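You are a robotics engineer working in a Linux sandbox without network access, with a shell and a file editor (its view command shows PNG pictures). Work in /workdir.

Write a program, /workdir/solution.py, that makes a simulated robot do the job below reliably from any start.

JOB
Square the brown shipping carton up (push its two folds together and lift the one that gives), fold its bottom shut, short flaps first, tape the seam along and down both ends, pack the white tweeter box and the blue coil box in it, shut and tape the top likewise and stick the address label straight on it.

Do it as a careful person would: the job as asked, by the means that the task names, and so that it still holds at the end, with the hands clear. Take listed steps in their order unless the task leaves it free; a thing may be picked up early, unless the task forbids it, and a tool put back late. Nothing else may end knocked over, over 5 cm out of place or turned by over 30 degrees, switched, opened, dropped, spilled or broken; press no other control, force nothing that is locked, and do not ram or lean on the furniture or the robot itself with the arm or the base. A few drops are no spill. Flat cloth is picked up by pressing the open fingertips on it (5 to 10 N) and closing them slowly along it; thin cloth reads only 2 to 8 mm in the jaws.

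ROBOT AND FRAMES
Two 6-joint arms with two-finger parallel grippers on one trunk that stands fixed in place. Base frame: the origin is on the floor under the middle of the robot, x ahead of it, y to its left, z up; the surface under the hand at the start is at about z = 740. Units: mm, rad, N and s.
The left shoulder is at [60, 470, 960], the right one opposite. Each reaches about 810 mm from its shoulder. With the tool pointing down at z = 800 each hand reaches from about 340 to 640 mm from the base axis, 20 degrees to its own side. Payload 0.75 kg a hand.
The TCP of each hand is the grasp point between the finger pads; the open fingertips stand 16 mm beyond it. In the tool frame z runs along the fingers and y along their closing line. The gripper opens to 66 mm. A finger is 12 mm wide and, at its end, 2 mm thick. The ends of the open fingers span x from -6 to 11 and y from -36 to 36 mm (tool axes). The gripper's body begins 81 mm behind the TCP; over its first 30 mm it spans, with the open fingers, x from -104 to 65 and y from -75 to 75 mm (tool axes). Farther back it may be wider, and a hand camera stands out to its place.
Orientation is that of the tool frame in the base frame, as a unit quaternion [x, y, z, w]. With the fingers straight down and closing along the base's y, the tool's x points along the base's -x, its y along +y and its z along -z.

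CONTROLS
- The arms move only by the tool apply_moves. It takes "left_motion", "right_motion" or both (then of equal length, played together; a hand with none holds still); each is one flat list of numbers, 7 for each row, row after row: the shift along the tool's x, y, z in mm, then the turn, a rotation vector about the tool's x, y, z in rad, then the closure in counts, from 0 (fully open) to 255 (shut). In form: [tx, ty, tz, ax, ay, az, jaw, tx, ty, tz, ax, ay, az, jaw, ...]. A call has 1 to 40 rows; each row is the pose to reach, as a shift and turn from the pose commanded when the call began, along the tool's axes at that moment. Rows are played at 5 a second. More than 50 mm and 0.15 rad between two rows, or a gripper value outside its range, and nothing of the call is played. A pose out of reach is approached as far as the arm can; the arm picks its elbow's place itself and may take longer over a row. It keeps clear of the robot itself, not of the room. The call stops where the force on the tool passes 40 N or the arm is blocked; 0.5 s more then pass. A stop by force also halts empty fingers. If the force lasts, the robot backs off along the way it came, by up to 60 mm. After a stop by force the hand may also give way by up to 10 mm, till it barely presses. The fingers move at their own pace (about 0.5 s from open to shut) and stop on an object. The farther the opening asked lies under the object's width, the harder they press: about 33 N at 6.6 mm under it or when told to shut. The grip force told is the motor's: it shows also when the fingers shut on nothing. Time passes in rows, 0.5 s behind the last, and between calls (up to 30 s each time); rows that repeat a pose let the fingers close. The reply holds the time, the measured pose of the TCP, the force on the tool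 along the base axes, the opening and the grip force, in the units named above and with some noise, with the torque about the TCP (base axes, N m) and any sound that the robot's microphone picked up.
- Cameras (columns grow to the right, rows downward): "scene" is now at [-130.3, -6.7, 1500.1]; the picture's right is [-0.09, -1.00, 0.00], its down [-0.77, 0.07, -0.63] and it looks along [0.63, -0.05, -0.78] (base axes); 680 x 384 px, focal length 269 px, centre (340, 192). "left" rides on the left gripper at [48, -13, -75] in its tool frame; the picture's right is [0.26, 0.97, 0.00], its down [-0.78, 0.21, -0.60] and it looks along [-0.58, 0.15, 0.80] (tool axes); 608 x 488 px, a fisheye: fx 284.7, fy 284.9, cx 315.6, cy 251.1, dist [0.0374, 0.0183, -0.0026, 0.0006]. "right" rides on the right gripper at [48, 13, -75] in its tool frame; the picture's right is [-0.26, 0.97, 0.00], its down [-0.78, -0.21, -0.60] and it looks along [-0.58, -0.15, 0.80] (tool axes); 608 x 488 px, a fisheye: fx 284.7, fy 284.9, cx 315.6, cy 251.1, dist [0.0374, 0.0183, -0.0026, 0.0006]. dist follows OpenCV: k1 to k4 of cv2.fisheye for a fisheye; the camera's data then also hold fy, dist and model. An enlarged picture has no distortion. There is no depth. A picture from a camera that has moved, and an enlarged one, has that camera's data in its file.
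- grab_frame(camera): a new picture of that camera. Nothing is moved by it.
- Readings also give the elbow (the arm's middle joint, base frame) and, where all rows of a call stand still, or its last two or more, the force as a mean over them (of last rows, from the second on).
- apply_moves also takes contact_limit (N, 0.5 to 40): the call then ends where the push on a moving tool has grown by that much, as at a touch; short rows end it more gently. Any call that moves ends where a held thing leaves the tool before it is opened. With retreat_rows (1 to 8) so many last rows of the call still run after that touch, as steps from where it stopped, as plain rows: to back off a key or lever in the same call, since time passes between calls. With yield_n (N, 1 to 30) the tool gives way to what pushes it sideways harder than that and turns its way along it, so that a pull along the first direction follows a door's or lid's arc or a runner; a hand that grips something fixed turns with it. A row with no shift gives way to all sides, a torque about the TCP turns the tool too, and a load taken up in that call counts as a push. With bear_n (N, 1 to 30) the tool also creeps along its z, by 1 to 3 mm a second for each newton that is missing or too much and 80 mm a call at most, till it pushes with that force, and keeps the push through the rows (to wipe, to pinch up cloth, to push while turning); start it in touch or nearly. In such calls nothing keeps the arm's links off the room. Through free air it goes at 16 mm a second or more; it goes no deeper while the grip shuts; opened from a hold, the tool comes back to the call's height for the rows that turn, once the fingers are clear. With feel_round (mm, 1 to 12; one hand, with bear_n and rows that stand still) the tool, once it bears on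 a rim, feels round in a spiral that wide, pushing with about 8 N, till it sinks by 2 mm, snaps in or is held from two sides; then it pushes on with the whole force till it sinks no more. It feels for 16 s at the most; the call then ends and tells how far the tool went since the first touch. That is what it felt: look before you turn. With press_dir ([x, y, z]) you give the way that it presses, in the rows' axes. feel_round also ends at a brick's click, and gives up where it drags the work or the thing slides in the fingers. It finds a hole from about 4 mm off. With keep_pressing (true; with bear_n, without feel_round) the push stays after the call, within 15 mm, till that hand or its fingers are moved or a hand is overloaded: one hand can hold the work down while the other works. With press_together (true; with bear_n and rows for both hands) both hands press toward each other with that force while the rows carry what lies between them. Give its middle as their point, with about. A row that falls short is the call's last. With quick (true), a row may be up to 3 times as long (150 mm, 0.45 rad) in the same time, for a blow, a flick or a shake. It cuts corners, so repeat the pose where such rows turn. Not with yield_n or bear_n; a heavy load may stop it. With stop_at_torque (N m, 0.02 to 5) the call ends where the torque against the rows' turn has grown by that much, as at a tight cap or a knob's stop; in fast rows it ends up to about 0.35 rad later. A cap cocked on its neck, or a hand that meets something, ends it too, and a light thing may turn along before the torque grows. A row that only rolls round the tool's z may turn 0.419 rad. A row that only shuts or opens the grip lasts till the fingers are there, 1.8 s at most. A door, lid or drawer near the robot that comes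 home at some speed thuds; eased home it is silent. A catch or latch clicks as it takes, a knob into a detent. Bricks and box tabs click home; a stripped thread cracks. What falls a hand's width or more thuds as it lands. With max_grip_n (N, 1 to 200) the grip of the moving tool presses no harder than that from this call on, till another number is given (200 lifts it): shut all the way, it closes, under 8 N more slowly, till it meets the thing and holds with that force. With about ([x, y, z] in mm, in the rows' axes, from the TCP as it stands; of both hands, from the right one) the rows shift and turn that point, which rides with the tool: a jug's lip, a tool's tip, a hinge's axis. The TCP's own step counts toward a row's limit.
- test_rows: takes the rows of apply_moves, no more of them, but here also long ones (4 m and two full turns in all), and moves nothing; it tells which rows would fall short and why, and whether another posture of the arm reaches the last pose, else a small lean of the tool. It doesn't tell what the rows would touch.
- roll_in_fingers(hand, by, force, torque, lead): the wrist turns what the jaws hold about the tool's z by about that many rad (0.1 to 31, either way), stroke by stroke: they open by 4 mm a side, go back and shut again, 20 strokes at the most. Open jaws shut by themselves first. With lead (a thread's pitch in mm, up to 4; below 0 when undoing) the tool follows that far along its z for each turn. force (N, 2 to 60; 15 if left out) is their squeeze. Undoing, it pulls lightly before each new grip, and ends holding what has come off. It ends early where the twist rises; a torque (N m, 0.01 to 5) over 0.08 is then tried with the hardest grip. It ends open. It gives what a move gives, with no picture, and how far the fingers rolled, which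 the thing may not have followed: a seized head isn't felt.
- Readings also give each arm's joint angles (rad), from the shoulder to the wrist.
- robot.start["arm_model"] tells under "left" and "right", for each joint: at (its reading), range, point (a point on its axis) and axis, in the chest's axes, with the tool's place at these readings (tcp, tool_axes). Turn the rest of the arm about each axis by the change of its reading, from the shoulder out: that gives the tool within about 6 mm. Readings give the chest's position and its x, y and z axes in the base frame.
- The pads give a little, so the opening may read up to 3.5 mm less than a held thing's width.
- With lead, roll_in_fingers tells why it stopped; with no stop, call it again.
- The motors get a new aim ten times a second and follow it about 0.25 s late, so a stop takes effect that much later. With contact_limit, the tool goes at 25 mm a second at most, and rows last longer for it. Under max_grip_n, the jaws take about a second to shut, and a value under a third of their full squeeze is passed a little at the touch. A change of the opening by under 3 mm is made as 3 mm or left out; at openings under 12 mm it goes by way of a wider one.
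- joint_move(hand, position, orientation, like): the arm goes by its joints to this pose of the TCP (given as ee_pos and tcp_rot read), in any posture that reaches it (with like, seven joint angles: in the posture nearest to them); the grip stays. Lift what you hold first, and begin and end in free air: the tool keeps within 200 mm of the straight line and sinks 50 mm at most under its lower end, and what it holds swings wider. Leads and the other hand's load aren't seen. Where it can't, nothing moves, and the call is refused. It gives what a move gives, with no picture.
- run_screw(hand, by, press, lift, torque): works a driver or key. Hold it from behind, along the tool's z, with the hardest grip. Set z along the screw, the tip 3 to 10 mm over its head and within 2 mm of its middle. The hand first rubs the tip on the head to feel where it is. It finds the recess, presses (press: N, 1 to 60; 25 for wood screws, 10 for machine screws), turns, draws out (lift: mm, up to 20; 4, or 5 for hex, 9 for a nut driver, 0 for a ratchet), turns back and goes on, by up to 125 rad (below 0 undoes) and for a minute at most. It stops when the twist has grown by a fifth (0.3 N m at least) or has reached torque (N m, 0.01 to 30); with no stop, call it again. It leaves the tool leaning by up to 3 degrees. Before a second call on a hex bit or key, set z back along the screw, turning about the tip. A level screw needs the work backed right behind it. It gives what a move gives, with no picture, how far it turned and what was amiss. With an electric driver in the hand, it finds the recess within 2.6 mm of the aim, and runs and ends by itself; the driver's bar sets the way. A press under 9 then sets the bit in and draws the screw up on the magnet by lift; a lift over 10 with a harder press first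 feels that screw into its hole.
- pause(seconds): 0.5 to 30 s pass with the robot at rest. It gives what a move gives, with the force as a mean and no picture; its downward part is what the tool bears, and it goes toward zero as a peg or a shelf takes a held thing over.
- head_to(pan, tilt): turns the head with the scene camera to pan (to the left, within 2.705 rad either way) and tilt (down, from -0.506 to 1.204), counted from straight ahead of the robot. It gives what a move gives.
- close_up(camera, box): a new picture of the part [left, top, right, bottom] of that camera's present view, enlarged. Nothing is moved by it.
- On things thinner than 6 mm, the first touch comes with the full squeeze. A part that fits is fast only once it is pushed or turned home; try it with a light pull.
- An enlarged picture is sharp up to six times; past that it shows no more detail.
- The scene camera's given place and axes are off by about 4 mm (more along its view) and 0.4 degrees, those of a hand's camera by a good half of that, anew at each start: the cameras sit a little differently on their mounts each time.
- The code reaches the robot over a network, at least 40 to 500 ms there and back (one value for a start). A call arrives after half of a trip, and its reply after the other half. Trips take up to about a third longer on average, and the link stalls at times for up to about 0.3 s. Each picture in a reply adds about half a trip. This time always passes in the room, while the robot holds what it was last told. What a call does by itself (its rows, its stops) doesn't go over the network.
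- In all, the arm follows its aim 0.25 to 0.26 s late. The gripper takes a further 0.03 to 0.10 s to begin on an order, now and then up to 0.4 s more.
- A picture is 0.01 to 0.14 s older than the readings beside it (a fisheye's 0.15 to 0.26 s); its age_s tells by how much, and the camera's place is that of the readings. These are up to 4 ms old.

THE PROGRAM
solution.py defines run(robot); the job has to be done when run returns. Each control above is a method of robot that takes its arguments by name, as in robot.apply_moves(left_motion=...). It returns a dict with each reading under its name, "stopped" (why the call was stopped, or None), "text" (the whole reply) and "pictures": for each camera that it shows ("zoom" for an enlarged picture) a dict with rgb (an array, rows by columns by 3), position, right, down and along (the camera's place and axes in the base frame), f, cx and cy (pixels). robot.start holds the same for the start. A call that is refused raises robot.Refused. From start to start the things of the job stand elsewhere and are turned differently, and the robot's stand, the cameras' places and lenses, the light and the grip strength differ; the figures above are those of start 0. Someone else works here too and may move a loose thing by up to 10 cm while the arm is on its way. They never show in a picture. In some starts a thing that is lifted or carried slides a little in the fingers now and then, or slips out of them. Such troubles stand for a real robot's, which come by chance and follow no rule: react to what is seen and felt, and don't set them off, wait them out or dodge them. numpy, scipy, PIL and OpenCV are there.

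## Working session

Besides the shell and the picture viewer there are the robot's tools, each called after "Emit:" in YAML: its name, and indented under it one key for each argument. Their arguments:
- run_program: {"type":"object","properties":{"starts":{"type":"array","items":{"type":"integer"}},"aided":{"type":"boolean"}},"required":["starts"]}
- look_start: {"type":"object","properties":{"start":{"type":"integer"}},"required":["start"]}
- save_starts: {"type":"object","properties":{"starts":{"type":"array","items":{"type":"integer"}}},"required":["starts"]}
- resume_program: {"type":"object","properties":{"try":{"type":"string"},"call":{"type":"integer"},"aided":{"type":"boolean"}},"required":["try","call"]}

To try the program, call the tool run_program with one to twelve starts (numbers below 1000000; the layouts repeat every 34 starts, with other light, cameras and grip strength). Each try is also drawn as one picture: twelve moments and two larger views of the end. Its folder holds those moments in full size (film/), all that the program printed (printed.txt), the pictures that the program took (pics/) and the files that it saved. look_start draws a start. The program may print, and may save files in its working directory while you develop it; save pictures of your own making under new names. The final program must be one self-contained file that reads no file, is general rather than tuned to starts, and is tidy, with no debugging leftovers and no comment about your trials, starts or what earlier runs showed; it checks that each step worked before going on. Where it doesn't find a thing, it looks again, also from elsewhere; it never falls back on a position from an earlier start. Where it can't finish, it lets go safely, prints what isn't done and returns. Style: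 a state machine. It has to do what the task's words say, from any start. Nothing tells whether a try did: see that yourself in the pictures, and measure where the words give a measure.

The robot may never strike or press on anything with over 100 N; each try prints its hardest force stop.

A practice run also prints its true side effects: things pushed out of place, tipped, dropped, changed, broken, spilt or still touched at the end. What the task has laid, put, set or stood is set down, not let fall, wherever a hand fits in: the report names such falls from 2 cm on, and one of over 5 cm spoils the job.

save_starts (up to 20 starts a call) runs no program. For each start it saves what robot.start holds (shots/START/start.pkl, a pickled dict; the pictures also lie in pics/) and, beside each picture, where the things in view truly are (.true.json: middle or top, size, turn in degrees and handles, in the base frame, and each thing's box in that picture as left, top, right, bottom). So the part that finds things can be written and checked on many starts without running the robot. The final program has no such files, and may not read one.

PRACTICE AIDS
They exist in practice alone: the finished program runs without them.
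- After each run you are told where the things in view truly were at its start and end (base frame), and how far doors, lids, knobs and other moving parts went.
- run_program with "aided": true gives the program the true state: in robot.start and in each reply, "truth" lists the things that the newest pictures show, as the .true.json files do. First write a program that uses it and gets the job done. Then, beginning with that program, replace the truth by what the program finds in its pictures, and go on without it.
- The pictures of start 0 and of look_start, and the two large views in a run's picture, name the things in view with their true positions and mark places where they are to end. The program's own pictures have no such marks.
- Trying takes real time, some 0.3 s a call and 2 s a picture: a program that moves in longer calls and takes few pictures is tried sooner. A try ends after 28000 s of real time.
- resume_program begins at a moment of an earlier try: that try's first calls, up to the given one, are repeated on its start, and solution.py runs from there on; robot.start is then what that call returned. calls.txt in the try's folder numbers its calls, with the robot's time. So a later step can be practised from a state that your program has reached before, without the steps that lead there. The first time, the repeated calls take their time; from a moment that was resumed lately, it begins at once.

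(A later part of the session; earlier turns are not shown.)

```bash
cd /workdir && cat tools/build.py tools/mock.py tools/lib.py tools/last.sh scratch/t7.py x/c1.py
```

```text
"""build.py -> final solution.py ; build.py x/EXP.py -> with the dev layer and an experiment appended"""
import sys,glob,py_compile
parts=sorted(glob.glob('/workdir/src/[a-y]_*.py'))
if len(sys.argv)>1: parts+=['/workdir/src/z_dev.py']+sys.argv[1:]
open('/workdir/solution.py','w').write(''.join(open(p).read() for p in parts))
py_compile.compile('/workdir/solution.py',doraise=True)
"""kinematic dry run of solution.py: python3 tools/mock.py START..."""
import sys,pickle,runpy,json,os,glob,numpy as np
from scipy.spatial.transform import Rotation as Rot
G=runpy.run_path('/workdir/solution.py');forward,inverse,Pose,HANDS=[G[k] for k in ('forward','inverse','Pose','HANDS')]
class Mock:
    mock=True
    class Refused(Exception): pass
    def __init__(s,n):
        s.number=n;s.start=pickle.load(open(f'/workdir/shots/{n}/start.pkl','rb'));s.st=dict(s.start);s.n=0;s.rows=0;s.pics=0;s.st['stopped']=None
    def out(s): s.n+=1;return dict(s.st)
    def apply_moves(s,**k):
        for h in HANDS:
            if h+'_motion' in k:
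                r=np.array(k[h+'_motion']).reshape(-1,7);P=forward(h,np.delete(s.st[h+'_joint angles'],2));x=r[-1]
                assert len(r)<=40 and (r[:,6]>=0).all() and (r[:,6]<=255).all()
                assert np.linalg.norm(np.diff(np.vstack([[0]*3,r[:,:3]]),axis=0),axis=1).max()<50
                s.st[h+'_joint angles']=list(np.insert(inverse(h,Pose(P.place+P.axes@x[:3],P.axes@Rot.from_rotvec(x[3:6]).as_matrix())),2,0));s.st[h+'_finger_gap']=66*(1-x[6]/255)
        s.rows+=len(r);return s.out()
    def pause(s,**k): return s.out()
    head_to=pause
    def grab_frame(s,**k): s.pics+=1;return s.out()
    def close_up(s,**k): r=s.grab_frame();r['pictures']={'zoom':r['pictures']['scene']};return r
os.chdir('/workdir/scratch')
for n in (sys.argv[1:] if sys.argv[1]!='all' else range(34)):
    m=Mock(int(n));G['run'](m);print('mock',n,'calls',m.n,'rows',m.rows,'pics',m.pics)
"""dev helper: from lib import * gives the program's names plus drawing aids"""
import glob as _g,pickle,json,time,sys,os
for _f in sorted(_g.glob('/workdir/src/[a-y]_*.py')): exec(compile(open(_f).read(),_f,'exec'),globals())
np.set_printoptions(precision=1,suppress=True,linewidth=200)
def loadpic(f):
    c=json.load(open(f.replace('.png','.json')))
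    for k in ('position','right','down','along'): c[k]=np.array(c[k])
    c['rgb']=cv2.imread(f)[:,:,::-1].copy();c['maps']={};return c
def draw(pic,solids,col=(0,255,0),im=None):
    if im is None: im=np.ascontiguousarray(pic['rgb'][:,:,::-1]).copy()
    for p in outline(pic,solids,(),3).pixels: im[int(p[1]),int(p[0])]=col
    return im
def wire(pic,solids,col=(0,255,0),im=None):
    if im is None: im=np.ascontiguousarray(pic['rgb'][:,:,::-1]).copy()
    for s in solids:
        c=corners(s)
        for a,b in s.shape.edges:
            P=project(pic,np.linspace(c[a],c[b],6))
            if np.abs(P).max()<5000: cv2.polylines(im,[(P*16-8).astype(np.int32)],False,col,1,cv2.LINE_AA,4)
    return im
def mont(ims,cols,scale=1,out='/workdir/scratch/m.png'):
    H=max(i.shape[0] for i in ims);W=max(i.shape[1] for i in ims);rows=-(-len(ims)//cols);M=np.zeros((rows*H,cols*W,3),np.uint8)
    for k,i in enumerate(ims): M[k//cols*H:k//cols*H+i.shape[0],k%cols*W:k%cols*W+i.shape[1]]=i
    cv2.imwrite(out,cv2.resize(M,None,fx=scale,fy=scale,interpolation=cv2.INTER_AREA))
def truth_of(s):
    T={}
    for c in ('scene','left','right'):
        for t in json.load(open(f'/workdir/shots/{s}/pics/000_{c}.true.json'))['things']: T[t['name'].replace('brown shipping carton','C').strip()]=t
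    return T
def hits(pic,solids,others=(),reach=4,k=2,crop=True,pad=25):
    """contour points: green = edge found within 2px, red = not, blue = hidden"""
    L=outline(pic,solids,others,5);off,good,hid=edges_near(pic,L,reach)
    im=cv2.resize(np.ascontiguousarray(pic['rgb'][:,:,::-1]),None,fx=k,fy=k,interpolation=cv2.INTER_CUBIC)
    for p,n,o,g,h in zip(L.pixels,L.normals,off,good,hid):
        cv2.circle(im,tuple((p*k).astype(int)),1,(0,255,0) if g and abs(o)<2 else (0,255,255) if g else (255,0,0) if h else (0,0,255),-1)
    if crop and len(L.pixels):
        a=np.maximum(L.pixels.min(0)-pad,0).astype(int)*k;b=(L.pixels.max(0)+pad).astype(int)*k;im=im[a[1]:b[1],a[0]:b[0]]
    return im
def truevals(T):
    V={}
    for k,nm in ((CARTON,'C'),(PARTS_TRAY,'orange parts tray'),('white','white tweeter box'),('blue','blue coil box'),(TAPE_GUN,'red tape gun'),(FEEDER,'address label')):
        if nm in T:
            c=vec(*T[nm]['centre']);y=T[nm]['yaw']
            if k==CARTON: c=c+75*heading(y)
            if k==TAPE_GUN: c=vec(*T[nm]['handles'][0])
            if k==FEEDER: y+=90
            V[k]=vec(c[0],c[1],y)
    return V
def models(): return {CARTON:flat_carton,PARTS_TRAY:tray,'white':functools.partial(box,'white'),'blue':functools.partial(box,'blue'),TAPE_GUN:lying_gun,FEEDER:feeder}
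def fitin(im,W,H):
    s=min(W/im.shape[1],H/im.shape[0]);return cv2.resize(im,None,fx=s,fy=s,interpolation=cv2.INTER_AREA)
#!/bin/bash
# montage of last n pictures of latest run: last.sh n cols scale [pattern]
cd /workdir; d=$(ls -d runs/* | tail -1); echo $d; python3 tools/mont.py scratch/m.png ${2:-3} ${3:-0.7} $(ls $d/pics/*${4}*.png | grep -v 000_ | tail -${1:-9})
import sys;sys.path.insert(0,'/workdir/tools')
from lib import *
def show(name,plan):
    for h,P in plan.items():
        Q=np.degrees([inverse(h,p) for p in filled(P)]);print('%-10s'%name,h[0],'ease %4.0f'%ease({h:P}),Q.min(0).round().astype(int),Q.max(0).round().astype(int),'bracket',-P[1].axes[:,0].round(1))
c=vec(330,-200,-85)
show('short',short_flap_plan(c,True));show('long',long_flap_plan(c,True));show('square',square_plan(vec(380,-335,-80),0,35))
show('raise',raise_plan(vec(400,-260,-80,88),c,True));show('raise',raise_plan(vec(440,-220,-90,90),c,False))
for a,b,side in ((-85,-20,0),(-20,70,-90),(70,95,-180)):
    show('carry',carry_plan(vec(330,-225,a),vec(330,-225,b),side,120,((45,0.5),(38,0))))
for a,b,side in ((-85,-115,0),(-115,-205,90),(-205,-265,180)):
    show('carry-',carry_plan(vec(330,-225,a),vec(330,-225,b),side,120,((45,0.5),(38,0))))
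show('tip',tip_plan(c,vec(400,-200,-85),40))
for x in (310,340,370,400):
  print(x,[(y,int(min(ease(short_flap_plan(vec(x,y,a),True)),ease(long_flap_plan(vec(x,y,a),True))))) for a in (-90,-75) for y in (-160,-180,-200,-220)])
def run(robot):
    rig=Rig(robot);sc=Scene(rig);D=[];lags=[]
    sc.park(*HANDS);rig.turn_head(-0.35,0.85);D.append(rig.view)
    for lo,hi in (((230,-160,740),(520,170,790)),((420,-160,740),(680,170,815)),((220,-620,740),(640,-100,750)),((250,-780,740),(700,-540,790))):
        D.append(rig.look(SCENE,vec(*itertools.product(*zip(lo,hi)))))
    for hand in HANDS:
        for p in POSTURES[hand]:
            sc.travel(hand,Pose(vec(*p[:3]),tool(*p[3:]),OPEN));a=rig.arms[hand]
            D.append(rig.look(hand));lags.append((hand,a.slack.copy(),np.degrees(a.joints-inverse(hand,a.aim)),norm(wrist(hand,a.aim)[:2]),a.lag))
        sc.park(hand)
    pickle.dump((TRUTH,[slim(p) for p in D],lags),open('D.pkl','wb'))
    rig.call('head_to',pan=1.5,tilt=-0.5)
```

```bash
cd /workdir && cat dev/base.py
```

```text
import numpy as np, cv2, json, pickle, time
from scipy.spatial.transform import Rotation as Rot
np.set_printoptions(precision=1,suppress=True,linewidth=200)
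X,Y,Z=np.eye(3)
def V(*a): return np.array(a,float)
def unit(v): v=np.asarray(v,float); return v/np.linalg.norm(v)
def rot(axis,deg): return Rot.from_rotvec(unit(axis)*np.radians(deg)).as_matrix()
def rv(R): return Rot.from_matrix(R).as_rotvec()
def mat(v): return Rot.from_rotvec(v).as_matrix()
DOWN=np.diag([-1.,1,-1])
def tool(az,tilt=0,roll=0):
    """fingers lean by tilt (deg from straight down) toward azimuth az; roll about the fingers"""
    return rot(Z,az)@rot(Y,-tilt)@DOWN@rot(Z,roll)
SH={'left':V(60,470,960),'right':V(60,-470,960)}
SG={'left':-1,'right':1}
LO=V(-3.054,-1.815,0.035,-3.054,-1.8326,-3.054);HI=V(3.054,1.2217,3.1067,3.054,2.199,3.054)
def _rz(a): c,s=np.cos(a),np.sin(a); return np.array([[c,-s,0],[s,c,0],[0,0,1]])
def _ry(a): c,s=np.cos(a),np.sin(a); return np.array([[c,0,s],[0,1,0],[-s,0,c]])
def chain(h,q):
    s=SG[h];R1=_rz(s*q[0]);R2=R1@_ry(q[1]);e=SH[h]+R2@V(59.55,0,300);R3=R2@_ry(q[2]);w=e+R3@V(0,0,300)
    R4=R3@_rz(s*q[3]);R5=R4@_ry(q[4]);R6=R5@_rz(s*q[5]);p=w+R6@V(0,0,199.7)
    return p,R6,[SH[h],SH[h],e,w,w,w],[s*Z,R1[:,1],R1[:,1],s*R3[:,2],R4[:,1],s*R5[:,2]]
def fk(h,q): return chain(h,q)[:2]
def ik(h,p,R,flip=False):
    s=SG[h];w=p-R[:,2]*199.7-SH[h];a=np.arctan2(w[1],w[0]);r=np.hypot(w[0],w[1]);d=np.linalg.norm(w)
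    L1=np.hypot(59.55,300);o=np.arctan2(59.55,300)
    c=(d*d-L1*L1-300**2)/(2*L1*300)
    if abs(c)>1: return None
    b=np.arccos(c);t=np.arctan2(r,w[2])-np.arctan2(300*np.sin(b),L1+300*np.cos(b))
    q1=t-o;q2=b+o
    M=(_rz(a)@_ry(q1+q2)).T@R
    q4=np.arccos(np.clip(M[2,2],-1,1));q3=np.arctan2(M[1,2],M[0,2]);q5=np.arctan2(M[2,1],-M[2,0])
    if flip: q4=-q4;q3=q3-np.sign(q3)*np.pi;q5=q5-np.sign(q5)*np.pi
    return V(s*a,q1,q2,s*q3,q4,s*q5)
def ok(q,m=0.03): return q is not None and (q>LO+m).all() and (q<HI-m).all()
class Counted:
    def __init__(s,robot): s._r=robot;s.n=0
    def __getattr__(s,k):
        f=getattr(s._r,k)
        if k in ('start','Refused'): return f
        def g(**kw):
            s.n+=1
            return f(**kw)
        return g
class Bot:
    def __init__(s,robot,load=None):
        s.r=Counted(robot);s.last=robot.start;s.v={}
        s.off={'left':np.radians([0.74,0.28,-0.17,-1.89,-0.56,0.77]),'right':np.radians([0.96,0.5,-0.19,-1.57,-1.06,0.53])}
        s.cmd={h:s.pose(h) for h in SH};s.jaw={h:0 for h in SH}
        s.truth={}
        if load:
            s.cmd,s.jaw,s.v,s.r.n,s.last,s.sc=pickle.load(open('/workdir/runs/'+load+'.pkl','rb'))
        s.sent,s.slack,s.trim=s.v.pop('_m',None) or (dict(s.cmd),{h:np.zeros(6) for h in SH},{h:np.zeros(6) for h in SH})
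        s.note(robot.start)
        if not load: s.sent={h:fk(h,s.q(h)-s.off[h]) for h in SH}
        elif not s.v.get('cal'): s.cmd={h:fk(h,track(h,s.q(h),[s.cmd[h]])[0]+s.off[h]) for h in SH}
        s.v['cal']=1
    def mark(s,name):
        print('MARK',name,s.r.n)
        sc=getattr(s,'sc',None)
        pickle.dump((s.cmd,s.jaw,{**s.v,'_m':(s.sent,s.slack,s.trim)},s.r.n,{k:v for k,v in s.last.items() if k!='pictures'},sc and {k:v for k,v in sc.items() if k!='rgb'}),open(name+'.pkl','wb'))
    def head(s,pan,tilt): s.note(s.r.head_to(pan=pan,tilt=tilt));s.sc=None
    def note(s,r):
        for t in r.get('truth') or []: s.truth[t['name'].replace('brown shipping carton','C').strip()]=t
        if 'left_ee_pos' in r: s.last=r
        return r
    def pose(s,h): return fk(h,s.q(h))
    def q(s,h): return np.delete(np.array(s.last[h+'_joint angles']),2)+s.off[h]
    def force(s,h): return np.array(s.last[h+'_ft_force'])
    def lead(s,h,q):
        r=(np.hypot(*(chain(h,q)[2][3]-SH[h])[:2])-450)/100
        band=V(0.12,1.0+0.2*r,0.38,0.1,0.2,0.18);sag=V(0,(0.15 if h=='left' else 0.5)+0.3*r,0.15,0,0.1,0)
        return np.radians(s.slack[h]*band-sag)+s.trim[h]
    def play(s,paths,**kw):
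        """paths: hand -> list of (p,R,jaw)"""
        n=max(len(v) for v in paths.values())
        paths={h:v+[v[-1]]*(n-len(v)) for h,v in paths.items()}
        rows={}
        for h,v in paths.items():
            Q=track(h,s.q(h),[s.cmd[h]]+v)
            if np.isnan(Q[1:]).any() or (Q[1:]<LO).any() or (Q[1:]>HI).any() or np.abs(np.diff(Q,axis=0)).max()>0.6: show(h,s.q(h),v,'WARN');raise SystemExit
            rows[h]=[]
            for q0,q1,P in zip(Q[:-1],Q[1:],v):
                s.slack[h]=np.clip(s.slack[h]+np.clip(np.degrees(q1-q0)/0.12,-1.2,1.2),-1,1)
                rows[h].append((*fk(h,q1+s.lead(h,q1)-s.off[h]),P[2]))
        out={h:[] for h in rows};prev={h:s.sent[h] for h in rows}
        for k in range(n):
            m=int(max(max(np.ceil(np.linalg.norm(v[k][0]-prev[h][0])/48),np.ceil(np.linalg.norm(rv(prev[h][1].T@v[k][1]))/0.145),1) for h,v in rows.items()))
            for h,v in rows.items():
                p0,R0=prev[h][:2];p,R,j=v[k];w=rv(R0.T@R)
                out[h]+=[(p0+(p-p0)*i/m,R0@mat(w*i/m),j) for i in range(1,m+1)];prev[h]=v[k]
        for i in range(0,len(out[h]),40):
            a={}
            for h,v in out.items():
                p0,R0=s.sent[h]
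                a[h+'_motion']=[float(x) for p,R,j in v[i:i+40] for x in (*(R0.T@(p-p0)),*rv(R0.T@R),j)]
            r=s.note(s.r.apply_moves(**a,**kw))
            for h,v in out.items():
                p,R,j=v[i:i+40][-1];s.sent[h]=(p,R);s.jaw[h]=j
            if 'out of reach' in r['text']: print('SHORT',[l for l in r['text'].split('\n') if 'out of reach' in l]);raise SystemExit
            if r['stopped']:
                print('STOP',r['stopped'][:90])
                for h in paths: s.cmd[h]=s.pose(h);s.sent[h]=fk(h,s.q(h)-s.off[h]);s.slack[h]=np.zeros(6)
                return r
        for h,v in paths.items(): s.cmd[h]=v[-1][:2]
        return r
    def err(s,h):
        p,R=fk(h,s.q(h));return p-s.cmd[h][0]
    def settle(s,*hs,n=3,tol=1.5):
        for k in range(n):
            todo=[h for h in hs if np.linalg.norm(s.err(h))>tol]
            if not todo: return
            for h in todo:
                e=track(h,s.q(h),[s.cmd[h]])[0]-s.q(h);big=np.abs(e)>np.radians(0.12)
                flip=big&(e*s.slack[h]<0);s.slack[h]=np.where(big,np.sign(e),s.slack[h]);s.trim[h]+=e*big*np.where(flip,0.5,0.8)
            s.play({h:[(*s.cmd[h],s.jaw[h])]*2 for h in todo})
    def line(s,h,pts,step=30,ang=0.12):
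        p0,R0=s.cmd[h];j=s.jaw[h];out=[]
        for pt in pts:
            p=p0 if pt[0] is None else np.asarray(pt[0],float);R=R0 if len(pt)<2 or pt[1] is None else pt[1]
            if len(pt)>2: j=pt[2]
            w=rv(R0.T@R);n=int(max(1,np.ceil(np.linalg.norm(p-p0)/step),np.ceil(np.linalg.norm(w)/ang)))
            out+=[(p0+(p-p0)*k/n,R0@mat(w*k/n),j) for k in range(1,n+1)]
            p0,R0=p,R
        return out
    def go(s,h,p=None,R=None,jaw=None,step=30,ang=0.12,**kw):
        return s.play({h:s.line(h,[(p,R,s.jaw[h] if jaw is None else jaw)],step,ang)},**kw)
    def jm(s,h,p,R):
        q=ik(h,p,R)-s.off[h];s.cmd[h]=(np.asarray(p,float),R);p,R=fk(h,q)
        r=s.note(s.r.joint_move(hand=h,position=[float(x) for x in p],orientation=[float(x) for x in Rot.from_matrix(R).as_quat()],like=[float(x) for x in np.insert(q,2,0)]))
        s.sent[h]=fk(h,s.q(h)-s.off[h]);s.slack[h]=np.zeros(6);s.trim[h]=np.zeros(6);return r
    def rep(s,h,tag=''):
        p,R=s.pose(h);pc,Rc=s.cmd[h]
        print(tag,h[0],'p',p,'err',p-pc,np.degrees(rv(R@Rc.T)),'F',s.force(h),'gap',s.last[h+'_finger_gap'])
    def grab(s,c): return s.note(s.r.grab_frame(camera=c))['pictures'][c]
    def zoom(s,c,box): return s.note(s.r.close_up(camera=c,box=[int(x) for x in box]))['pictures']['zoom']
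def project(c,P):
    d=np.atleast_2d(P)-c['position'];x,y,z=d@c['right'],d@c['down'],d@c['along']
    if c.get('model')=='fisheye':
        r=np.hypot(x,y)+1e-9;t=np.arctan2(r,z);k=c['dist'];td=t*(1+k[0]*t**2+k[1]*t**4+k[2]*t**6+k[3]*t**8)
        return np.stack([c['cx']+c['f']*td*x/r,c['cy']+c['fy']*td*y/r],-1)
    return np.stack([c['cx']+c['f']*x/z,c['cy']+c['f']*y/z],-1)
def rays(c,uv):
    uv=np.atleast_2d(uv).astype(float);x=(uv[:,0]-c['cx'])/c['f'];y=(uv[:,1]-c['cy'])/c.get('fy',c['f']);z=np.ones(len(x))
    if c.get('model')=='fisheye':
        td=np.hypot(x,y)+1e-9;t=td.copy();k=c['dist']
        for _ in range(12): t=td/(1+k[0]*t**2+k[1]*t**4+k[2]*t**6+k[3]*t**8)
        x,y,z=x/td*np.sin(t),y/td*np.sin(t),np.cos(t)
    d=np.outer(x,c['right'])+np.outer(y,c['down'])+np.outer(z,c['along'])
    return d/np.linalg.norm(d,axis=1,keepdims=True)
def onz(c,uv,z):
    d=rays(c,uv);return c['position']+d*((z-c['position'][2])/d[:,2])[:,None]
def zoom_at(b,cam,P,half):
    u,v=project(cam,P)[0];w=half;h=half*384/680
    l=np.clip(u-w,0,680-2*w);t=np.clip(v-h,0,384-2*h)
    return b.zoom('scene',[l,t,l+2*w,t+2*h])
def loadpic(f):
    c=json.load(open(f.replace('.png','.json')))
    for k in ('position','right','down','along'): c[k]=np.array(c[k])
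    c['rgb']=cv2.imread(f)[:,:,::-1].copy();return c
def snap(b,P,half=110,tag=''):
    c=getattr(b,'sc',None)
    if c is None: c=b.sc=b.grab('scene')
    b.truth={}
    z=zoom_at(b,c,P,half);T=b.truth
    s=' '.join('%s%s=%.0f'%(k.split()[1][0],k.split()[2][0],t['now']) for k,t in sorted(T.items()) if 'now' in t and k[0]=='C' and (abs(t['now'])>1.5 and k!='C back wall'))
    if 'C back wall' in T: s+=' th=%.0f'%(180-T['C back wall']['now'])
    C=T.get('C');I=T.get('C inside')
    print('SNAP',tag,s,'C',C and ([int(x) for x in C['centre']],int(C['yaw']),C['tilt']),'I',I and [int(x) for x in I['top']])
    return z
def gunpose(b):
    g=b.truth.get('red tape gun')
    return g and (g['centre'],g['yaw'],g['tilt'],g['foot_top_z'],g.get('handles'))
def state(b,P,half=100):
    c=getattr(b,'sc',None)
    if c is None: c=b.sc=b.grab('scene')
    b.truth={};zoom_at(b,c,P,half);T=b.truth
    th=[T[k]['now'] for k in ('C left wall','C right wall') if k in T]+[180-T[k]['now'] for k in ('C back wall',) if k in T]
    return (th[0] if th else -1),(T['C']['tilt'] if 'C' in T else -1)
def tip(b,h,o=V(0,0,16)):
    p,Rr=b.pose(h);return p+Rr@o
def track(h,q,poses):
    out=[]
    for P in poses:
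        c=[]
        for f in (0,1):
            k=ik(h,P[0],P[1],f)
            if k is None: continue
            for i in (3,5): k[i]+=2*np.pi*np.round((q[i]-k[i])/(2*np.pi))
            c.append(k)
        if not c: out.append(q*np.nan);continue
        q=min(c,key=lambda k:np.abs(k-q).sum());out.append(q)
    return np.array(out)
def show(h,q,poses,tag=''):
    Q=np.degrees(track(h,q,poses+poses[-1:]));print(tag,h[0],'min',np.nanmin(Q,0).round(),'max',np.nanmax(Q,0).round(),'step %.0f'%np.nanmax(np.abs(np.diff(Q,axis=0))),'NAN' if np.isnan(Q).any() else '')
def box(b,P=V(380,-150,880),half=130,tag='',end='bottom'):
    """upright carton from truth: centre, u (left wall -> right wall), v (front -> back)"""
    c=getattr(b,'sc',None)
    if c is None: c=b.sc=b.grab('scene')
    b.truth={};zoom_at(b,c,P,half);T=b.truth
    W={k:np.array(T[n]['centre']) for k,n in (('f','C'),('b','C back wall'),('l','C left wall'),('r','C right wall')) if n in T}
    fl=' '.join('%s%s=%.0f'%(k.split()[1][0],k.split()[2][0],t['now']) for k,t in sorted(T.items()) if k.endswith('flap') and abs(t['now'])>1.5)
    th=[T[k]['now'] for k in ('C left wall','C right wall') if k in T]+[180-T[k]['now'] for k in ('C back wall',) if k in T]
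    cen=(W['f']+W['b'])/2 if 'f' in W and 'b' in W else (W['l']+W['r'])/2 if 'l' in W and 'r' in W else None
    print('BOX',tag,cen,'yaw',T['C']['yaw'] if 'C' in T else None,'tilt',T['C']['tilt'] if 'C' in T else None,'th',th[:1],fl,[k for k in T if 'tape' in k and 'gun' not in k] or '')
    return cen,W
def frame(b,tag=''):
    cen,W=box(b,tag=tag)
    u=unit((W['r']-W['l'])*V(1,1,0)) if 'r' in W and 'l' in W else rot(Z,b.truth['C']['yaw'])@X
    return cen,u,np.cross(Z,u)
def azim(d): return np.degrees(np.arctan2(d[1],d[0]))
def gunframe(b,h='right',P=None):
    """true gun pose: roller centre and axes (y from the closing line)"""
    b.truth={};p,Rr=b.pose(h);b.grab(h)
    if 'red tape gun' not in b.truth: print('no gun',list(b.truth));return None,None
    g=b.truth['red tape gun']
    cen=np.array(g['centre']);d=unit(cen-np.array(g['handles'][0]));y=Rr[:,1]*b.v.get('gs',-1)
    z=unit(np.cross(d,y));y=np.cross(z,d);G=np.stack([d,y,z],1)@rot(Z,-np.degrees(np.arctan2(17,93)))
    return cen-G@V(-141.5,50.5,0),G
def gunR(s,lean):
    l=np.radians(lean);x=-(np.cos(l)*Z+np.sin(l)*s);y=-s*np.cos(l)+Z*np.sin(l)
    return np.stack([x,y,np.cross(x,y)],1)
class GunT:
    """roller control from the true state (practice only)"""
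    def __init__(g,b,c,s,T): g.b,g.c,g.s,g.T=b,c,s,T;g.w=np.cross(Z,s)
    def P(g,a,z,lean,w=0,top=0,wall=0):
        Rt=gunR(g.s,lean)@g.T[1].T;r=Rt@g.T[0];f=Z*top+g.s*wall
        return (g.c+g.s*a+Z*z+g.w*w-r-f/1.0,mat(-np.cross(r,f)/4200)@Rt,255)
    def mv(g,*P,step=8,ang=0.05): g.b.play({'right':g.b.line('right',[g.P(*p) for p in P],step=step,ang=ang)})
    def go(g,*p,step=5): g.mv(p,step=step);return g.look(p)
    def cal(g):
        O,G=gunframe(g.b);pc,Rc=g.b.cmd['right'];g.T=[Rc.T@(O-pc),Rc.T@G]
    def look(g,tag=''):
        b=g.b;O,G=gunframe(b)
        if O is None: return
        p,Rr=b.pose('right');d=O-g.c;r=V(d@g.s,d@g.w,d[2])
        fl=[int(b.truth[k]['now']) for k in ('C front bottom flap','C back bottom flap') if k in b.truth]
        print(tag,'rol',r.round(),'ln %.0f sd %.0f'%(-np.degrees(np.arcsin(G[:,0]@g.s)),np.degrees(np.arcsin(G[2,2]))),'in',(Rr.T@(O-p)).round(),fl,b.truth['C inside']['top'] if 'C inside' in b.truth else '',[(k,t) for k,t in b.truth.items() if 'tape' in k and 'gun' not in k] or '')
        return r
def couple(b,c,push,turn,ang,rad,z):
    """two fingertips on opposite walls swing the carton about its middle; ang = polar angle of the left tip, push = azimuth of its push"""
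    L,R='left','right'
    def P(t,back=0,up=0):
        a=ang+t;e=rot(Z,a)@X;n=-rot(Z,push+t)@X
        pl=c+e*rad+n*back+Z*(z+up*0.7)+V(-.25,.5,0)*up;pr=c-e*rad-n*back+Z*(z+up)
        az=np.clip((push+t+180)%360-180,-85,-50)
        RL=tool(az,np.clip(30+(np.linalg.norm((pl-SH[L])[:2])-620)*0.18,30,60),0);RR=tool(push+t+180,25,180)
        return (pl-RL[:,2]*16,RL,255),(pr-RR[:,2]*16,RR,255)
    def both(seq,step=12): b.play({L:b.line(L,[P(*s)[0] for s in seq],step=step),R:b.line(R,[P(*s)[1] for s in seq],step=step)})
    for h,i in ((L,0),(R,1)):
        p,Rr,_=P(0,20,120)[i]
        if np.linalg.norm(rv(b.cmd[h][1].T@Rr))>2: b.jm(h,p+Z*40,Rr)
    both([(0,20,120)],25);both([(0,20,0)],20)
    T=np.linspace(0,turn,16)
    b.play({L:[P(0,10)[0]]+[P(t)[0] for t in T],R:[P(0,10)[1]]+[P(t)[1] for t in T]})
    both([(turn,20,0)]);both([(turn,20,120)],25)
def gunarc(o,yaw,e,t):
    x=rot(Z,yaw)@X;e=np.radians(e);return (o+(-245*np.cos(e)+26*np.sin(e))*x+(245*np.sin(e)+26*np.cos(e))*Z,tool(yaw,t))
def hold(b,c,u,top):
    L='left';RL=tool(azim(u),35,180);p=V(*c[:2],top)-u*82-RL[:,2]*16
    b.jm(L,p+V(-30,60,130),RL);b.play({L:b.line(L,[(p+Z*40,RL,0),(p+Z*10,RL),(p-Z*9,RL)],step=10)})
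def session(b,c,u,top,h=V(371,-628,766),yaw=10):
    L,R='left','right';x=rot(Z,yaw)@X;Rg=tool(yaw);c=V(*c[:2],top)
    b.go(R,V(*b.cmd[R][0][:2],1100));b.jm(R,h+Z*250,Rg)
    b.play({R:b.line(R,[(h+Z*60,Rg,0),(h,Rg,0)],step=20)});b.play({R:[(h,Rg,255)]*5})
    o=h+x*245-Z*26
    b.play({R:b.line(R,[gunarc(o,yaw,*s) for s in [(10,0),(20,0),(30,5),(40,15),(48,30),(50,45)]],step=15,ang=0.08)})
    g=GunT(b,c,u,None);g.cal()
    b.play({R:b.line(R,[(b.cmd[R][0]+Z*60,tool(yaw,35)),(V(430,-560,1130),tool(yaw,10))],step=15,ang=0.08)})
    g.mv((80,60,35),step=15);g.cal();g.mv((-20,45,25),step=15);g.cal();g.go(-20,30,22);g.cal()
    g.mv((-20,-3,22));g.go(112,-3,22);g.mv((120,25,45),(145,5,72));g.cal();g.mv((140,-5,72));g.cal()
    g.go(112,0,72);g.go(112,-45,72)
    g.mv((150,-45,60),(230,-20,30,110),step=15);b.zoom(R,[200,0,508,248])
    b.play({R:b.line(R,[(V(440,-590,1080),tool(yaw,15)),(gunarc(o,yaw,50,35)[0]+Z*30,tool(yaw,35))]+[gunarc(o,yaw,*s) for s in [(50,35),(40,20),(30,5),(15,0),(0,0)]],step=15,ang=0.08)})
    b.play({R:b.line(R,[(None,None,0),(None,None,0),(b.cmd[R][0]+Z*250,None)])})
    b.go(L,b.cmd[L][0]+Z*30,step=8);b.go(L,b.cmd[L][0]+V(0,80,80))
```

```bash
cd /workdir && for f in 14 15 19 33 40 41 42; do echo "## e$f"; cat dev/e$f.py; done
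```

```text
## e14
def run(robot):
    b=Bot(robot,'014_start27/up');L,R='left','right'
    u,c,yaw,D=[b.v[k] for k in ('u','c','yaw','D')];v=np.cross(Z,u)
    RR=b.cmd[R][1];off=V(0,-33,16);pl,RL=b.cmd[L]
    def arc(th,push=0,dz=0):
        t=np.radians(th);return D+150*np.cos(t)*u+Z*(150*np.sin(t)+dz)-u*push-RR@off
    def wait(t):
        for k in range(t//30): b.r.pause(seconds=30)
    def tube():
        s=state(b,V(400,-230,800),130);C=b.truth['C'];yaw=C['yaw'];u=rot(Z,yaw)@X;v=np.cross(Z,u);print('tube',s,C['centre'],yaw)
        return V(*C['centre'][:2],740),yaw,u,v
    b.go(R,arc(86,3,-4),step=5)
    b.play({L:b.line(L,[(pl-u*10+Z*8,RL),(pl-u*100+Z*120,RL),(pl-u*200+Z*250,RL)],step=15)})
    b.play({R:b.line(R,[(arc(a,3,-6),None) for a in (90,95,100,105,110,115,120,125,130,132)],step=10)})
    wait(90);tube()
    b.play({R:b.line(R,[(arc(a,3,12),None) for a in (128,120,110,100,95)]+[(arc(90,0,70),None)],step=10)})
    c,yaw,u,v=tube();b.mark('sq')
    Rp=tool(yaw+90,15);p=c-140*v+Z*156
    b.go(R,b.cmd[R][0]+Z*20,jaw=255)
    b.play({R:b.line(R,[(p+Z*60,Rp),(p,Rp),(p+v*62,Rp),(p+v*40+Z*90,Rp,0)],step=15)})
    c,yaw,u,v=tube()
    Rg=tool(yaw+90,50,90);g=c+u*45-v*88+Z*152-Rg[:,2]*16
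    path=b.line(R,[(g-v*55+Z*60,Rg),(g-v*55,Rg),(g,Rg)],step=15);show(R,b.q(R),path)
    b.play({R:path});b.rep(R)
    g=g+Z*22-v*4;b.go(R,g,jaw=255,step=5);b.rep(R);tube()
    b.v=dict(u=u,v=v,yaw=yaw);b.mark('pinch')
    g2=V(450,-195,1065);Rz=rot(Z,-88-yaw)
    path=[(g+(g2-g)*V(k/16,k/16,min(1,k/10)),rot(u,-50*max(0,k-3)/13)@Rg,255) for k in range(1,17)];show(R,b.q(R),path)
    b.play({R:path});box(b)
    b.play({R:b.line(R,[(g2,Rz@rot(u,-58)@Rg),(g2-Z*60,None)],step=10)});box(b)
    for k in range(8):
        b.go(R,b.cmd[R][0]-Z*8,step=4);cen,W=box(b);print(b.pose(R)[0],b.force(R))
        if cen[2]<868: break
    b.mark('stood')
## e15
def run(robot):
    b=Bot(robot,'026_start27/sq');L,R='left','right'
    def tube():
        s=state(b,V(400,-230,800),130);C=b.truth['C'];yaw=C['yaw'];u=rot(Z,yaw)@X;v=np.cross(Z,u);print('tube',s,C['centre'],yaw)
        return V(*C['centre'][:2],740),yaw,u,v
    c,yaw,u,v=tube()
    Rp=tool(yaw+90,15);p=c-140*v+Z*156
    b.go(R,b.cmd[R][0]+Z*20,jaw=255)
    b.play({R:b.line(R,[(p+Z*60,Rp),(p,Rp),(p+v*62,Rp),(p+v*40+Z*90,Rp,0)],step=15)})
    c,yaw,u,v=tube()
    Rg=tool(yaw+90,50,-90);g=c-v*88+Z*152-Rg[:,2]*16
    b.play({R:b.line(R,[(g-v*55+Z*60,Rg),(g-v*55,Rg),(g,Rg)],step=15)});b.rep(R)
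    g=g+Z*22-v*4;b.go(R,g,jaw=255,step=5);b.rep(R);tube()
    b.v=dict(u=u,v=v,yaw=yaw);b.mark('pinch')
    g2=V(450,-195,1065);Rz=rot(Z,-90-yaw)
    path=[(g+(g2-g)*V(k/16,k/16,min(1,k/10)),rot(u,-50*max(0,k-3)/13)@Rg,255) for k in range(1,17)]
    b.play({R:path});box(b)
    b.play({R:b.line(R,[(g2,Rz@rot(u,-58)@Rg),(g2-Z*60,None)],step=10)});box(b)
    for k in range(8):
        b.go(R,b.cmd[R][0]-Z*8,step=4);cen,W=box(b);print(b.pose(R)[0],b.force(R))
        if cen[2]<868: break
    b.go(R,None,Rz@rot(u,-50)@Rg);box(b)
    b.go(R,jaw=100);b.go(R,b.cmd[R][0]+Z*70,step=15);box(b)
    b.mark('stood')
## e19
def run(robot):
    b=Bot(robot,'030_start27/s3');L,R='left','right'
    def crimp(sg,roll,fs):
        c,u,v=frame(b);n=-sg*u;H=V(*c[:2],913.5)-n*110
        R0=tool(azim(-n),0,roll);side=-R0[:,0]
        R1=rot(np.cross(side,Z),15)@R0
        def P(a,z,j=0): return (H+n*a+Z*(z+2)+side*22-R1[:,2]*16,R1,j)
        b.play({R:b.line(R,[P(15,110),P(15,20)])})
        for f in fs:
            b.play({R:b.line(R,[P(15,-30)],step=8)});box(b)
            r=b.play({R:[P(12,-30,255)]*8},max_grip_n=f);box(b,tag=f);b.rep(R);print(r['right_grasp_force'])
            b.play({R:b.line(R,[P(12,-30),P(12,-30),P(15,20)],step=15)});box(b)
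        b.go(R,P(15,110)[0])
    crimp(-1,90,(10,18))
    crimp(1,-90,(33,));b.mark('s4')
## e33
def run(robot):
    b=Bot(robot,'031_start27/s4');L,R='left','right';b.v['gs']=1
    c,u,v=frame(b);C=V(*c[:2],917.5)
    RL=tool(azim(u),40,180);RR=tool(azim(-u),30,180)
    def PL(a,z,uu=-60,j=255): return (C+u*uu-v*(76-a)+Z*(z+2)-RL[:,2]*16,RL,j)
    def PR(a,z,uu=-55): return (C+u*uu+v*(76-a)+Z*(z+2)-RR[:,2]*16,RR,255)
    def both(seq,step=6): b.play({L:b.line(L,[PL(*s) for s in seq],step=step),R:b.line(R,[PR(*s) for s in seq],step=step)})
    b.jm(L,PL(-30,150,-100)[0],RL);print(np.degrees(b.q(L)))
    b.play({R:b.line(R,[PR(-30,130)])},max_grip_n=200)
    both([(-30,100),(-30,58)],15)
    both([(-8,58),(12,56),(29,50),(42,38),(50,20),(52,6),(52,-4)]);box(b)
    b.go(R,PR(52,-3,30)[0],step=10)
    b.play({L:b.line(L,[PL(52,5),PL(64,6,-70,128),PL(76,6,-80,0),PL(76,6,-80,0),PL(76,-9,-80,0)],step=6)});box(b);b.rep(L)
    b.go(R,PR(52,100,60)[0],step=15);c,u,v=frame(b);c[2]=919;b.rep(L)
    b.v.update(c=c,u=u);b.mark('held')
    yaw=10;x=rot(Z,yaw)@X;h=V(371,-628,766)
    Rg=tool(yaw)
    def inhand(tag):
        O,G=gunframe(b);p,Rr=b.pose(R);print(tag,'in',(Rr.T@(O-p)).round(),'O',O.round(),'el %.0f'%np.degrees(np.arcsin(-G[2,0])))
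    b.go(R,V(*b.cmd[R][0][:2],1100))
    b.jm(R,h+Z*250,Rg)
    b.play({R:b.line(R,[(h+Z*60,Rg,0),(h,Rg,0)],step=20)})
    b.play({R:[(h,Rg,255)]*5})
    o=h+x*245-Z*26
    def arc(e,t): e=np.radians(e);return (o+(-245*np.cos(e)+26*np.sin(e))*x+(245*np.sin(e)+26*np.cos(e))*Z,tool(yaw,t))
    b.play({R:b.line(R,[arc(*s) for s in [(10,0),(20,0),(30,5),(40,15),(48,30),(50,50)]],step=15,ang=0.08)});inhand('')
    b.v.update(o=o,x=x);b.mark('gun')
    g=GunT(b,c,u,None);g.cal()
    b.play({R:b.line(R,[(b.cmd[R][0]+Z*20,tool(yaw,25)),(V(430,-560,1130),tool(yaw,10))],step=15,ang=0.08)})
    g.mv((80,60,35),step=15);g.cal();g.go(-20,45,30,step=15);g.cal();g.go(-20,30,30);g.cal()
    b.v['T']=g.T;b.mark('pre');snap(b,c,90)
    g.go(-20,12,30,0,5);g.go(30,12,30,0,5);g.go(80,12,40,0,5);g.go(110,12,45,0,5);snap(b,c,90)
    g.go(124,5,50,0,3,3);g.go(125.5,-15,55,0,0,5);g.go(125.5,-58,55,0,0,5);snap(b,c,90)
    g.go(125.5,-58,42,0,0,4);g.go(125.5,-58,34,0,0,3);g.go(150,-50,45);snap(b,c,90)
    g.go(260,-40,30,step=15);b.grab(R);b.mark('taped')
## e40
def run(robot):
    b=Bot(robot,'056_start27/bottom');L,R='left','right'
    c,u,v=frame(b);u=-u;v=-v;yaw=azim(u);c=V(*c[:2],740)
    def P(h,vv,z,d,a=0):
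        az=yaw if h==L else yaw+180;s=-1 if h==L else 1
        Rr=rot(u,-a if h==R else 30-a/2)@tool(az,38,90);o=V(0,33*s,16)*V(1,-1*s,1)
        o=V(0,-33*np.sign((tool(az,38,90))[2,1]),16)
        return (c+v*vv+Z*z+u*s*d-Rr@o,Rr,0)
    def both(seq,step=12):
        r=b.play({h:b.line(h,[P(h,*s) for s in seq],step=step,ang=0.1) for h in (L,R)})
        if r['stopped']: snap(b,c+Z*120,80);raise SystemExit
    print(P(L,0,0,0)[1][:,2]*10,P(R,0,0,0,60)[1][:,2]*10)
    for h in (L,R): b.jm(h,*P(h,-58,280,140)[:2])
    both([(-58,240,132)],20);both([(-58,161,128)],15);b.settle(L,R)
    for d in range(120,100,-2):
        both([(-58,161,d)],6)
        lag=-b.err(L)@u+b.err(R)@u
        if lag>8: break
    print(d)
    for ph in (15,30,45,60,75,90):
        t=np.radians(ph);E=76-140*min(ph,60)/60
        both([(E-134*np.cos(t)+161*np.sin(t),134*np.sin(t)+161*np.cos(t)+(8 if ph<50 else -1),d,min(ph,60))],8);print(ph,b.err(L),b.err(R),end=' ');box(b)
    both([(97,133,128,60)],4);both([(97,133,135,60),(97,230,135,30)]);box(b);b.v.update(u=u,v=v,yaw=yaw);b.mark('side')
## e41
def run(robot):
    b=Bot(robot,'063_start27/side');L,R='left','right'
    b.go(L,b.cmd[L][0]+V(0,150,60))
    cen,W=box(b);u=unit((W['l']-W['r'])*V(1,1,0));v=np.cross(Z,u);yaw=azim(u);c=V(*W['b'][:2],740);print(c,yaw)
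    Rg=tool(yaw+90,50,-90);g=c-v*88+Z*155-Rg[:,2]*16
    b.go(R,b.cmd[R][0]+Z*60);b.jm(R,g-v*30+Z*130,Rg)
    b.play({R:b.line(R,[(g-v*55+Z*60,Rg,0),(g-v*55,Rg)],step=15)});b.settle(R);b.go(R,g,step=15);b.rep(R)
    g=g+Z*22-v*4;b.go(R,g,jaw=255,step=5);b.rep(R);box(b)
    E0=c+v*52;E1=V(330,-230,740)-v*76
    def arc(ph,tl,up=12):
        t=np.radians(ph);E=E0+(E1-E0)*ph/90;Rr=tool(yaw+90,tl,-90)
        return (E+v*(-140*np.cos(t)+155*np.sin(t))+Z*(140*np.sin(t)+155*np.cos(t)+up)-Rr[:,2]*16,Rr,255)
    for seq in ([(15,50),(30,47)],[(45,32),(60,17)],[(75,2),(90,-10,10)],[(90,-5,0)],[(90,0,-2)]):
        b.play({R:b.line(R,[arc(*s) for s in seq],step=10)});print(seq,b.err(R),end=' ');box(b)
    b.go(R,jaw=150);b.go(R,b.cmd[R][0]+Z*120,step=15);box(b);b.mark('upright')
    b.head(0,0.95);c=b.grab('scene');zoom_at(b,c,V(335,67,750),57);zoom_at(b,c,V(500,10,800),57)
    print(b.truth['C inside'] if 'C inside' in b.truth else '')
## e42
def run(robot):
    b=Bot(robot,'064_start27/upright');L,R='left','right'
    def see(n,P=V(335,35,760),half=57):
        b.truth={};zoom_at(b,b.sc,P+(Y*70 if 'tray' in n else 0),half);t=b.truth.get(n);print(n,t and (t['centre'],t['yaw'],t['tilt']));return t and (np.array(t['centre']),t['yaw'])
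    b.head(-0.2,0.9);b.sc=b.grab('scene')
    c,y=V(335,67,746),95;d=rot(Z,y)@X
    RL=tool(y+180,15,90);p=V(*c[:2],747)+d*91-RL[:,2]*16
    b.jm(L,p+Z*150,RL);b.play({L:b.line(L,[(p+Z*25,RL,190)],step=20)});b.settle(L);b.go(L,p,step=5);b.rep(L)
    b.play({L:[(p,RL,255)]*6},max_grip_n=15);b.rep(L);see('orange parts tray',half=57)
    b.go(L,p+V(0,-66,0),step=8);b.rep(L);b.go(L,jaw=190);b.play({L:b.line(L,[(b.cmd[L][0]+Z*60,None),(V(300,200,1000),None)],step=20)})
    see('orange parts tray')
    cen,u,v=frame(b);u=-u;v=-v;print(v)
    for n,h,tl,z0 in (('white tweeter box',48,20,748),('blue coil box',40,15,795)):
        c,y=see(n);RR=tool(y-90,tl);p=c+Z*(h/2-20)-RR[:,2]*16
        q0=p*0.6+b.cmd[R][0]*0.4;b.play({R:b.line(R,[(V(*b.cmd[R][0][:2],980),None,0),(V(*q0[:2],980),RR),(V(*p[:2],900),RR),(p+Z*40,RR)],step=25)});b.settle(R);b.grab(R)
        b.go(R,p,step=6);b.play({R:[(p,RR,255)]*7},max_grip_n=10);b.rep(R);see(n)
        RP=tool(azim(v),tl);q=V(*cen[:2],z0+h-20)+v*20-RP[:,2]*16
        b.play({R:b.line(R,[(V(*p[:2],900),None),(V(*q0[:2],975),None),(V(*q[:2],975),RP),(q+Z*60,RP)],step=20)});b.settle(R);b.grab(R)
        for dz in (45,30,20,10,0):
            b.go(R,q+Z*dz,step=5);print(dz,b.err(R),end=' ');see(n,cen+Z*80,70)
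            if b.err(R)[2]>4: break
        b.grab(R);b.play({R:[(*b.cmd[R],0)]*4});b.go(R,q+Z*150,step=10);see(n,cen);box(b)
    b.grab(R);b.mark('packed');snap(b,cen,80)
```

```bash
cd /workdir && for f in 46 47 48 49; do echo "## e$f"; cat dev/e$f.py; done
```

```text
## e46
def run(robot):
    b=Bot(robot,'072_start27/packed');L,R='left','right';b.v['gs']=1
    for h in SH: b.trim[h]*=0
    def fr():
        c,u,v=frame(b);return (c,u,v) if u[1]<0 else (c,-u,-v)
    def short(sg,roll):
        c,u,v=fr();n=-sg*u;H=V(*c[:2],840.5)-n*110
        R0=tool(azim(-n),45,roll);side=-R0[:,0]
        R1=rot(np.cross(side,Z),15)@tool(azim(-n),0,roll)
        def P(a,z,Rr,j=255): return (H+n*a+Z*z+side*22-Rr[:,2]*16,Rr,j)
        b.go(R,V(*b.cmd[R][0][:2],1010))
        b.play({R:b.line(R,[P(-15,130,R0),P(-15,92,R0)])},max_grip_n=200);b.rep(R)
        for seq in ([P(-12,68,R0),P(5,52,R0)],[P(25,38,R0),P(37,22,R0)],[P(38,10,R1),P(38,0,R1),P(34,-14,R1)]):
            b.play({R:b.line(R,seq,step=6)});box(b)
        b.play({R:b.line(R,[P(38,10,R1),P(30,45,R1),P(15,45,R1,0),P(15,45,R1,0)],step=15)})
        c,u,v=fr();n=-sg*u;H=V(*c[:2],840.5)-n*110
        b.play({R:b.line(R,[P(15,20,R1,0),P(15,-30,R1,0)],step=8)});box(b)
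        b.play({R:[P(12,-30,R1,255)]*8},max_grip_n=10);box(b);b.rep(R)
        b.play({R:b.line(R,[P(12,-30,R1,0),P(12,-30,R1,0),P(15,20,R1,0),P(15,110,R1,0)],step=15)});box(b)
    short(-1,90);short(1,-90);b.mark('shorts')
    c,u,v=fr();C=V(*c[:2],844.5)
    RL=tool(azim(u),40,180);RR=tool(azim(-u),30,180)
    def PL(a,z,uu=-60,j=255): return (C+u*uu-v*(76-a)+Z*z-RL[:,2]*16,RL,j)
    def PR(a,z,uu=-55): return (C+u*uu+v*(76-a)+Z*z-RR[:,2]*16,RR,255)
    def both(seq,step=6): b.play({L:b.line(L,[PL(*s) for s in seq],step=step),R:b.line(R,[PR(*s) for s in seq],step=step)})
    b.jm(L,PL(-30,150,-100)[0],RL)
    b.play({R:b.line(R,[PR(-30,130)])},max_grip_n=200)
    both([(-30,100),(-30,58)],15)
    both([(-8,58),(12,56),(29,50),(42,38),(50,20),(52,6),(52,-2)]);box(b)
    b.go(R,PR(52,-2,30)[0],step=10)
    b.play({L:b.line(L,[PL(52,5),PL(64,6,-70,128),PL(76,6,-80,0),PL(76,6,-80,0),PL(76,-4,-80,0)],step=6)});box(b);b.rep(L)
    b.go(R,PR(52,100,60)[0],step=15);c,u,v=fr();b.mark('held')
    session(b,c,u,846);c,u,v=fr();snap(b,c,70);b.mark('half')
## e47
def run(robot):
    b=Bot(robot,'072_start27/packed');L,R='left','right';b.v['gs']=1
    for h in SH: b.trim[h]*=0
    def fr():
        c,u,v=frame(b);return (c,u,v) if u[1]<0 else (c,-u,-v)
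    c,u,v=fr();HZ=840.5
    def P(h,a,z,j,gap=66):
        n=u if h==L else -u;tl=28 if h==L else 12
        Rr=tool(azim(n),tl,-90 if h==L else 90);side=unit(-Rr[:,0]*V(1,1,0));Rr=rot(np.cross(side,Z),12)@Rr
        s=np.sign(Rr[:,1]@n)
        return (V(*c[:2],HZ)-n*110+n*a+Z*z+side*15-Rr@V(0,s*gap/2,16),Rr,j)
    def both(seq,step=8,**kw):
        r=b.play({h:b.line(h,[P(h,*s) for s in seq],step=step) for h in (L,R)},**kw)
        print(seq[-1],b.err(L),b.err(R),b.last['left_finger_gap'],b.last['right_finger_gap'],end=' ');box(b)
        if r['stopped']: raise SystemExit
    print([(-P(h,0,0,0)[1][:,0]).round(1) for h in SH])
    b.go(R,V(*b.cmd[R][0][:2],1020))
    for h in (L,R): b.jm(h,*P(h,-25,130,0)[:2])
    both([(-25,110,0),(-16,56,0)],15,max_grip_n=200);b.settle(L,R)
    arc=lambda t,r=54:(r*np.sin(np.radians(t))-2*np.cos(np.radians(t)),r*np.cos(np.radians(t))+2*np.sin(np.radians(t)),0)
    both([arc(t) for t in (0,15,30,45)]);both([arc(t) for t in (60,75,90)]);both([arc(t) for t in (105,120,130)]);snap(b,c,70)
    for g in (30,20,12):
        j=255*(1-g/66);both([(g-4,-36,j,g)]*5)
    snap(b,c,70)
    both([(42,-30,0)]*3+[(50,10,0),(45,100,0)],15);snap(b,c,70);b.mark('shorts')
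## e48
def run(robot):
    b=Bot(robot);L,R='left','right'
    def e(tag,h=L): print(tag,b.err(h),np.round(np.degrees(b.q(h)-ik(h,*b.cmd[h])),2).tolist(),b.slack[h])
    Rr=tool(-90,28,-90);p=V(330,-110,960)
    def cyc():
        b.go(L,p,step=15);e('down');b.go(L,p-Z*50,step=8);e('down');b.go(L,p,step=8);e('up');b.go(L,p-Z*50,step=4);e('down');b.go(L,p-Z*50+Y*60,step=8);e('in');b.go(L,p-Z*50,step=8);e('out');b.go(L,p+Z*50);e('up')
    b.go(R,V(330,-600,1100));b.go(L,V(330,0,1000),Rr);b.go(L,p+Z*50);e('start');cyc()
    b.go(L,V(330,100,1100));r=b.jm(L,p+Z*50,Rr);e('jm');print(r['text'][:200].replace('\n','|'));cyc()
    b.go(L,V(330,200,1000));b.head(0,0.85);c=b.grab('scene')
    def look(tag,P=None):
        b.truth={};zoom_at(b,c,b.pose(L)[0] if P is None else P,57);t=b.truth.get('address label');print(tag,t and [v for k,v in t.items() if k!='name'],b.pose(L)[0],b.last['left_finger_gap'])
    lc=V(507,14,815);az=-33;d=rot(Z,az)@X;Rr=tool(az,58,90)
    p=lc-d*(57-14)-Rr[:,2]*16
    b.play({L:b.line(L,[(p-d*20+Z*110,Rr,140),(p-d*24+Z*12,Rr)],step=20)});b.settle(L);e('pre');b.grab(L)
    b.go(L,p,step=4);e('at');b.grab(L);look('at')
    b.play({L:[(p,Rr,255)]*6});look('shut');b.grab(L)
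    b.go(L,p-d*5+Z*20,step=4);look('up20');b.rep(L)
    b.go(L,p-d*10+Z*60,step=6);look('up60');b.rep(L)
    b.go(L,p-d*30+Z*140,step=10);look('up140');b.grab(L);b.mark('label')
## e49
def run(robot):
    b=Bot(robot,'078_start27/label');L,R='left','right';c=b.grab('scene')
    az=-40;d=rot(Z,az)@X;Rr=tool(az,54,90);tg=V(400,-215,750)
    def look(tag):
        b.truth={};zoom_at(b,c,tg-d*20,57);t=b.truth.get('address label');print(tag,t and [v for k,v in t.items() if k not in('name','size')],tip(b,L),b.last['left_finger_gap'])
    def P(a,z,j=255): return (tg+d*a+Z*z-Rr[:,2]*16,Rr,j)
    b.play({L:b.line(L,[P(-23,100)],step=20)});b.settle(L);look('pre')
    for a,z in ((-20,70),(-27,50),(-37,30),(-41,15),(-43,7)):
        b.play({L:b.line(L,[P(a,z)],step=4)});look((a,z))
    b.play({L:[P(-43,9,215)]*4});look('open');b.grab(L)
    for a,z in ((-52,10),(-65,12),(-90,25),(-120,70)):
        b.play({L:b.line(L,[P(a,z,215)],step=4)});look((a,z))
    b.mark('laid')
    b.go(L,V(300,100,1000),tool(-40,30,90));Rr=tool(40,15,0)
    b.play({R:b.line(R,[(V(400,-350,1000),Rr,255),P(0,30)],step=20)});b.settle(R)
    b.play({R:b.line(R,[P(0,-3),P(-50,-3),P(-50,30),P(0,30),P(0,-3),P(50,-3),P(50,40),(V(400,-400,1000),Rr)],step=5)});look('smooth')
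```

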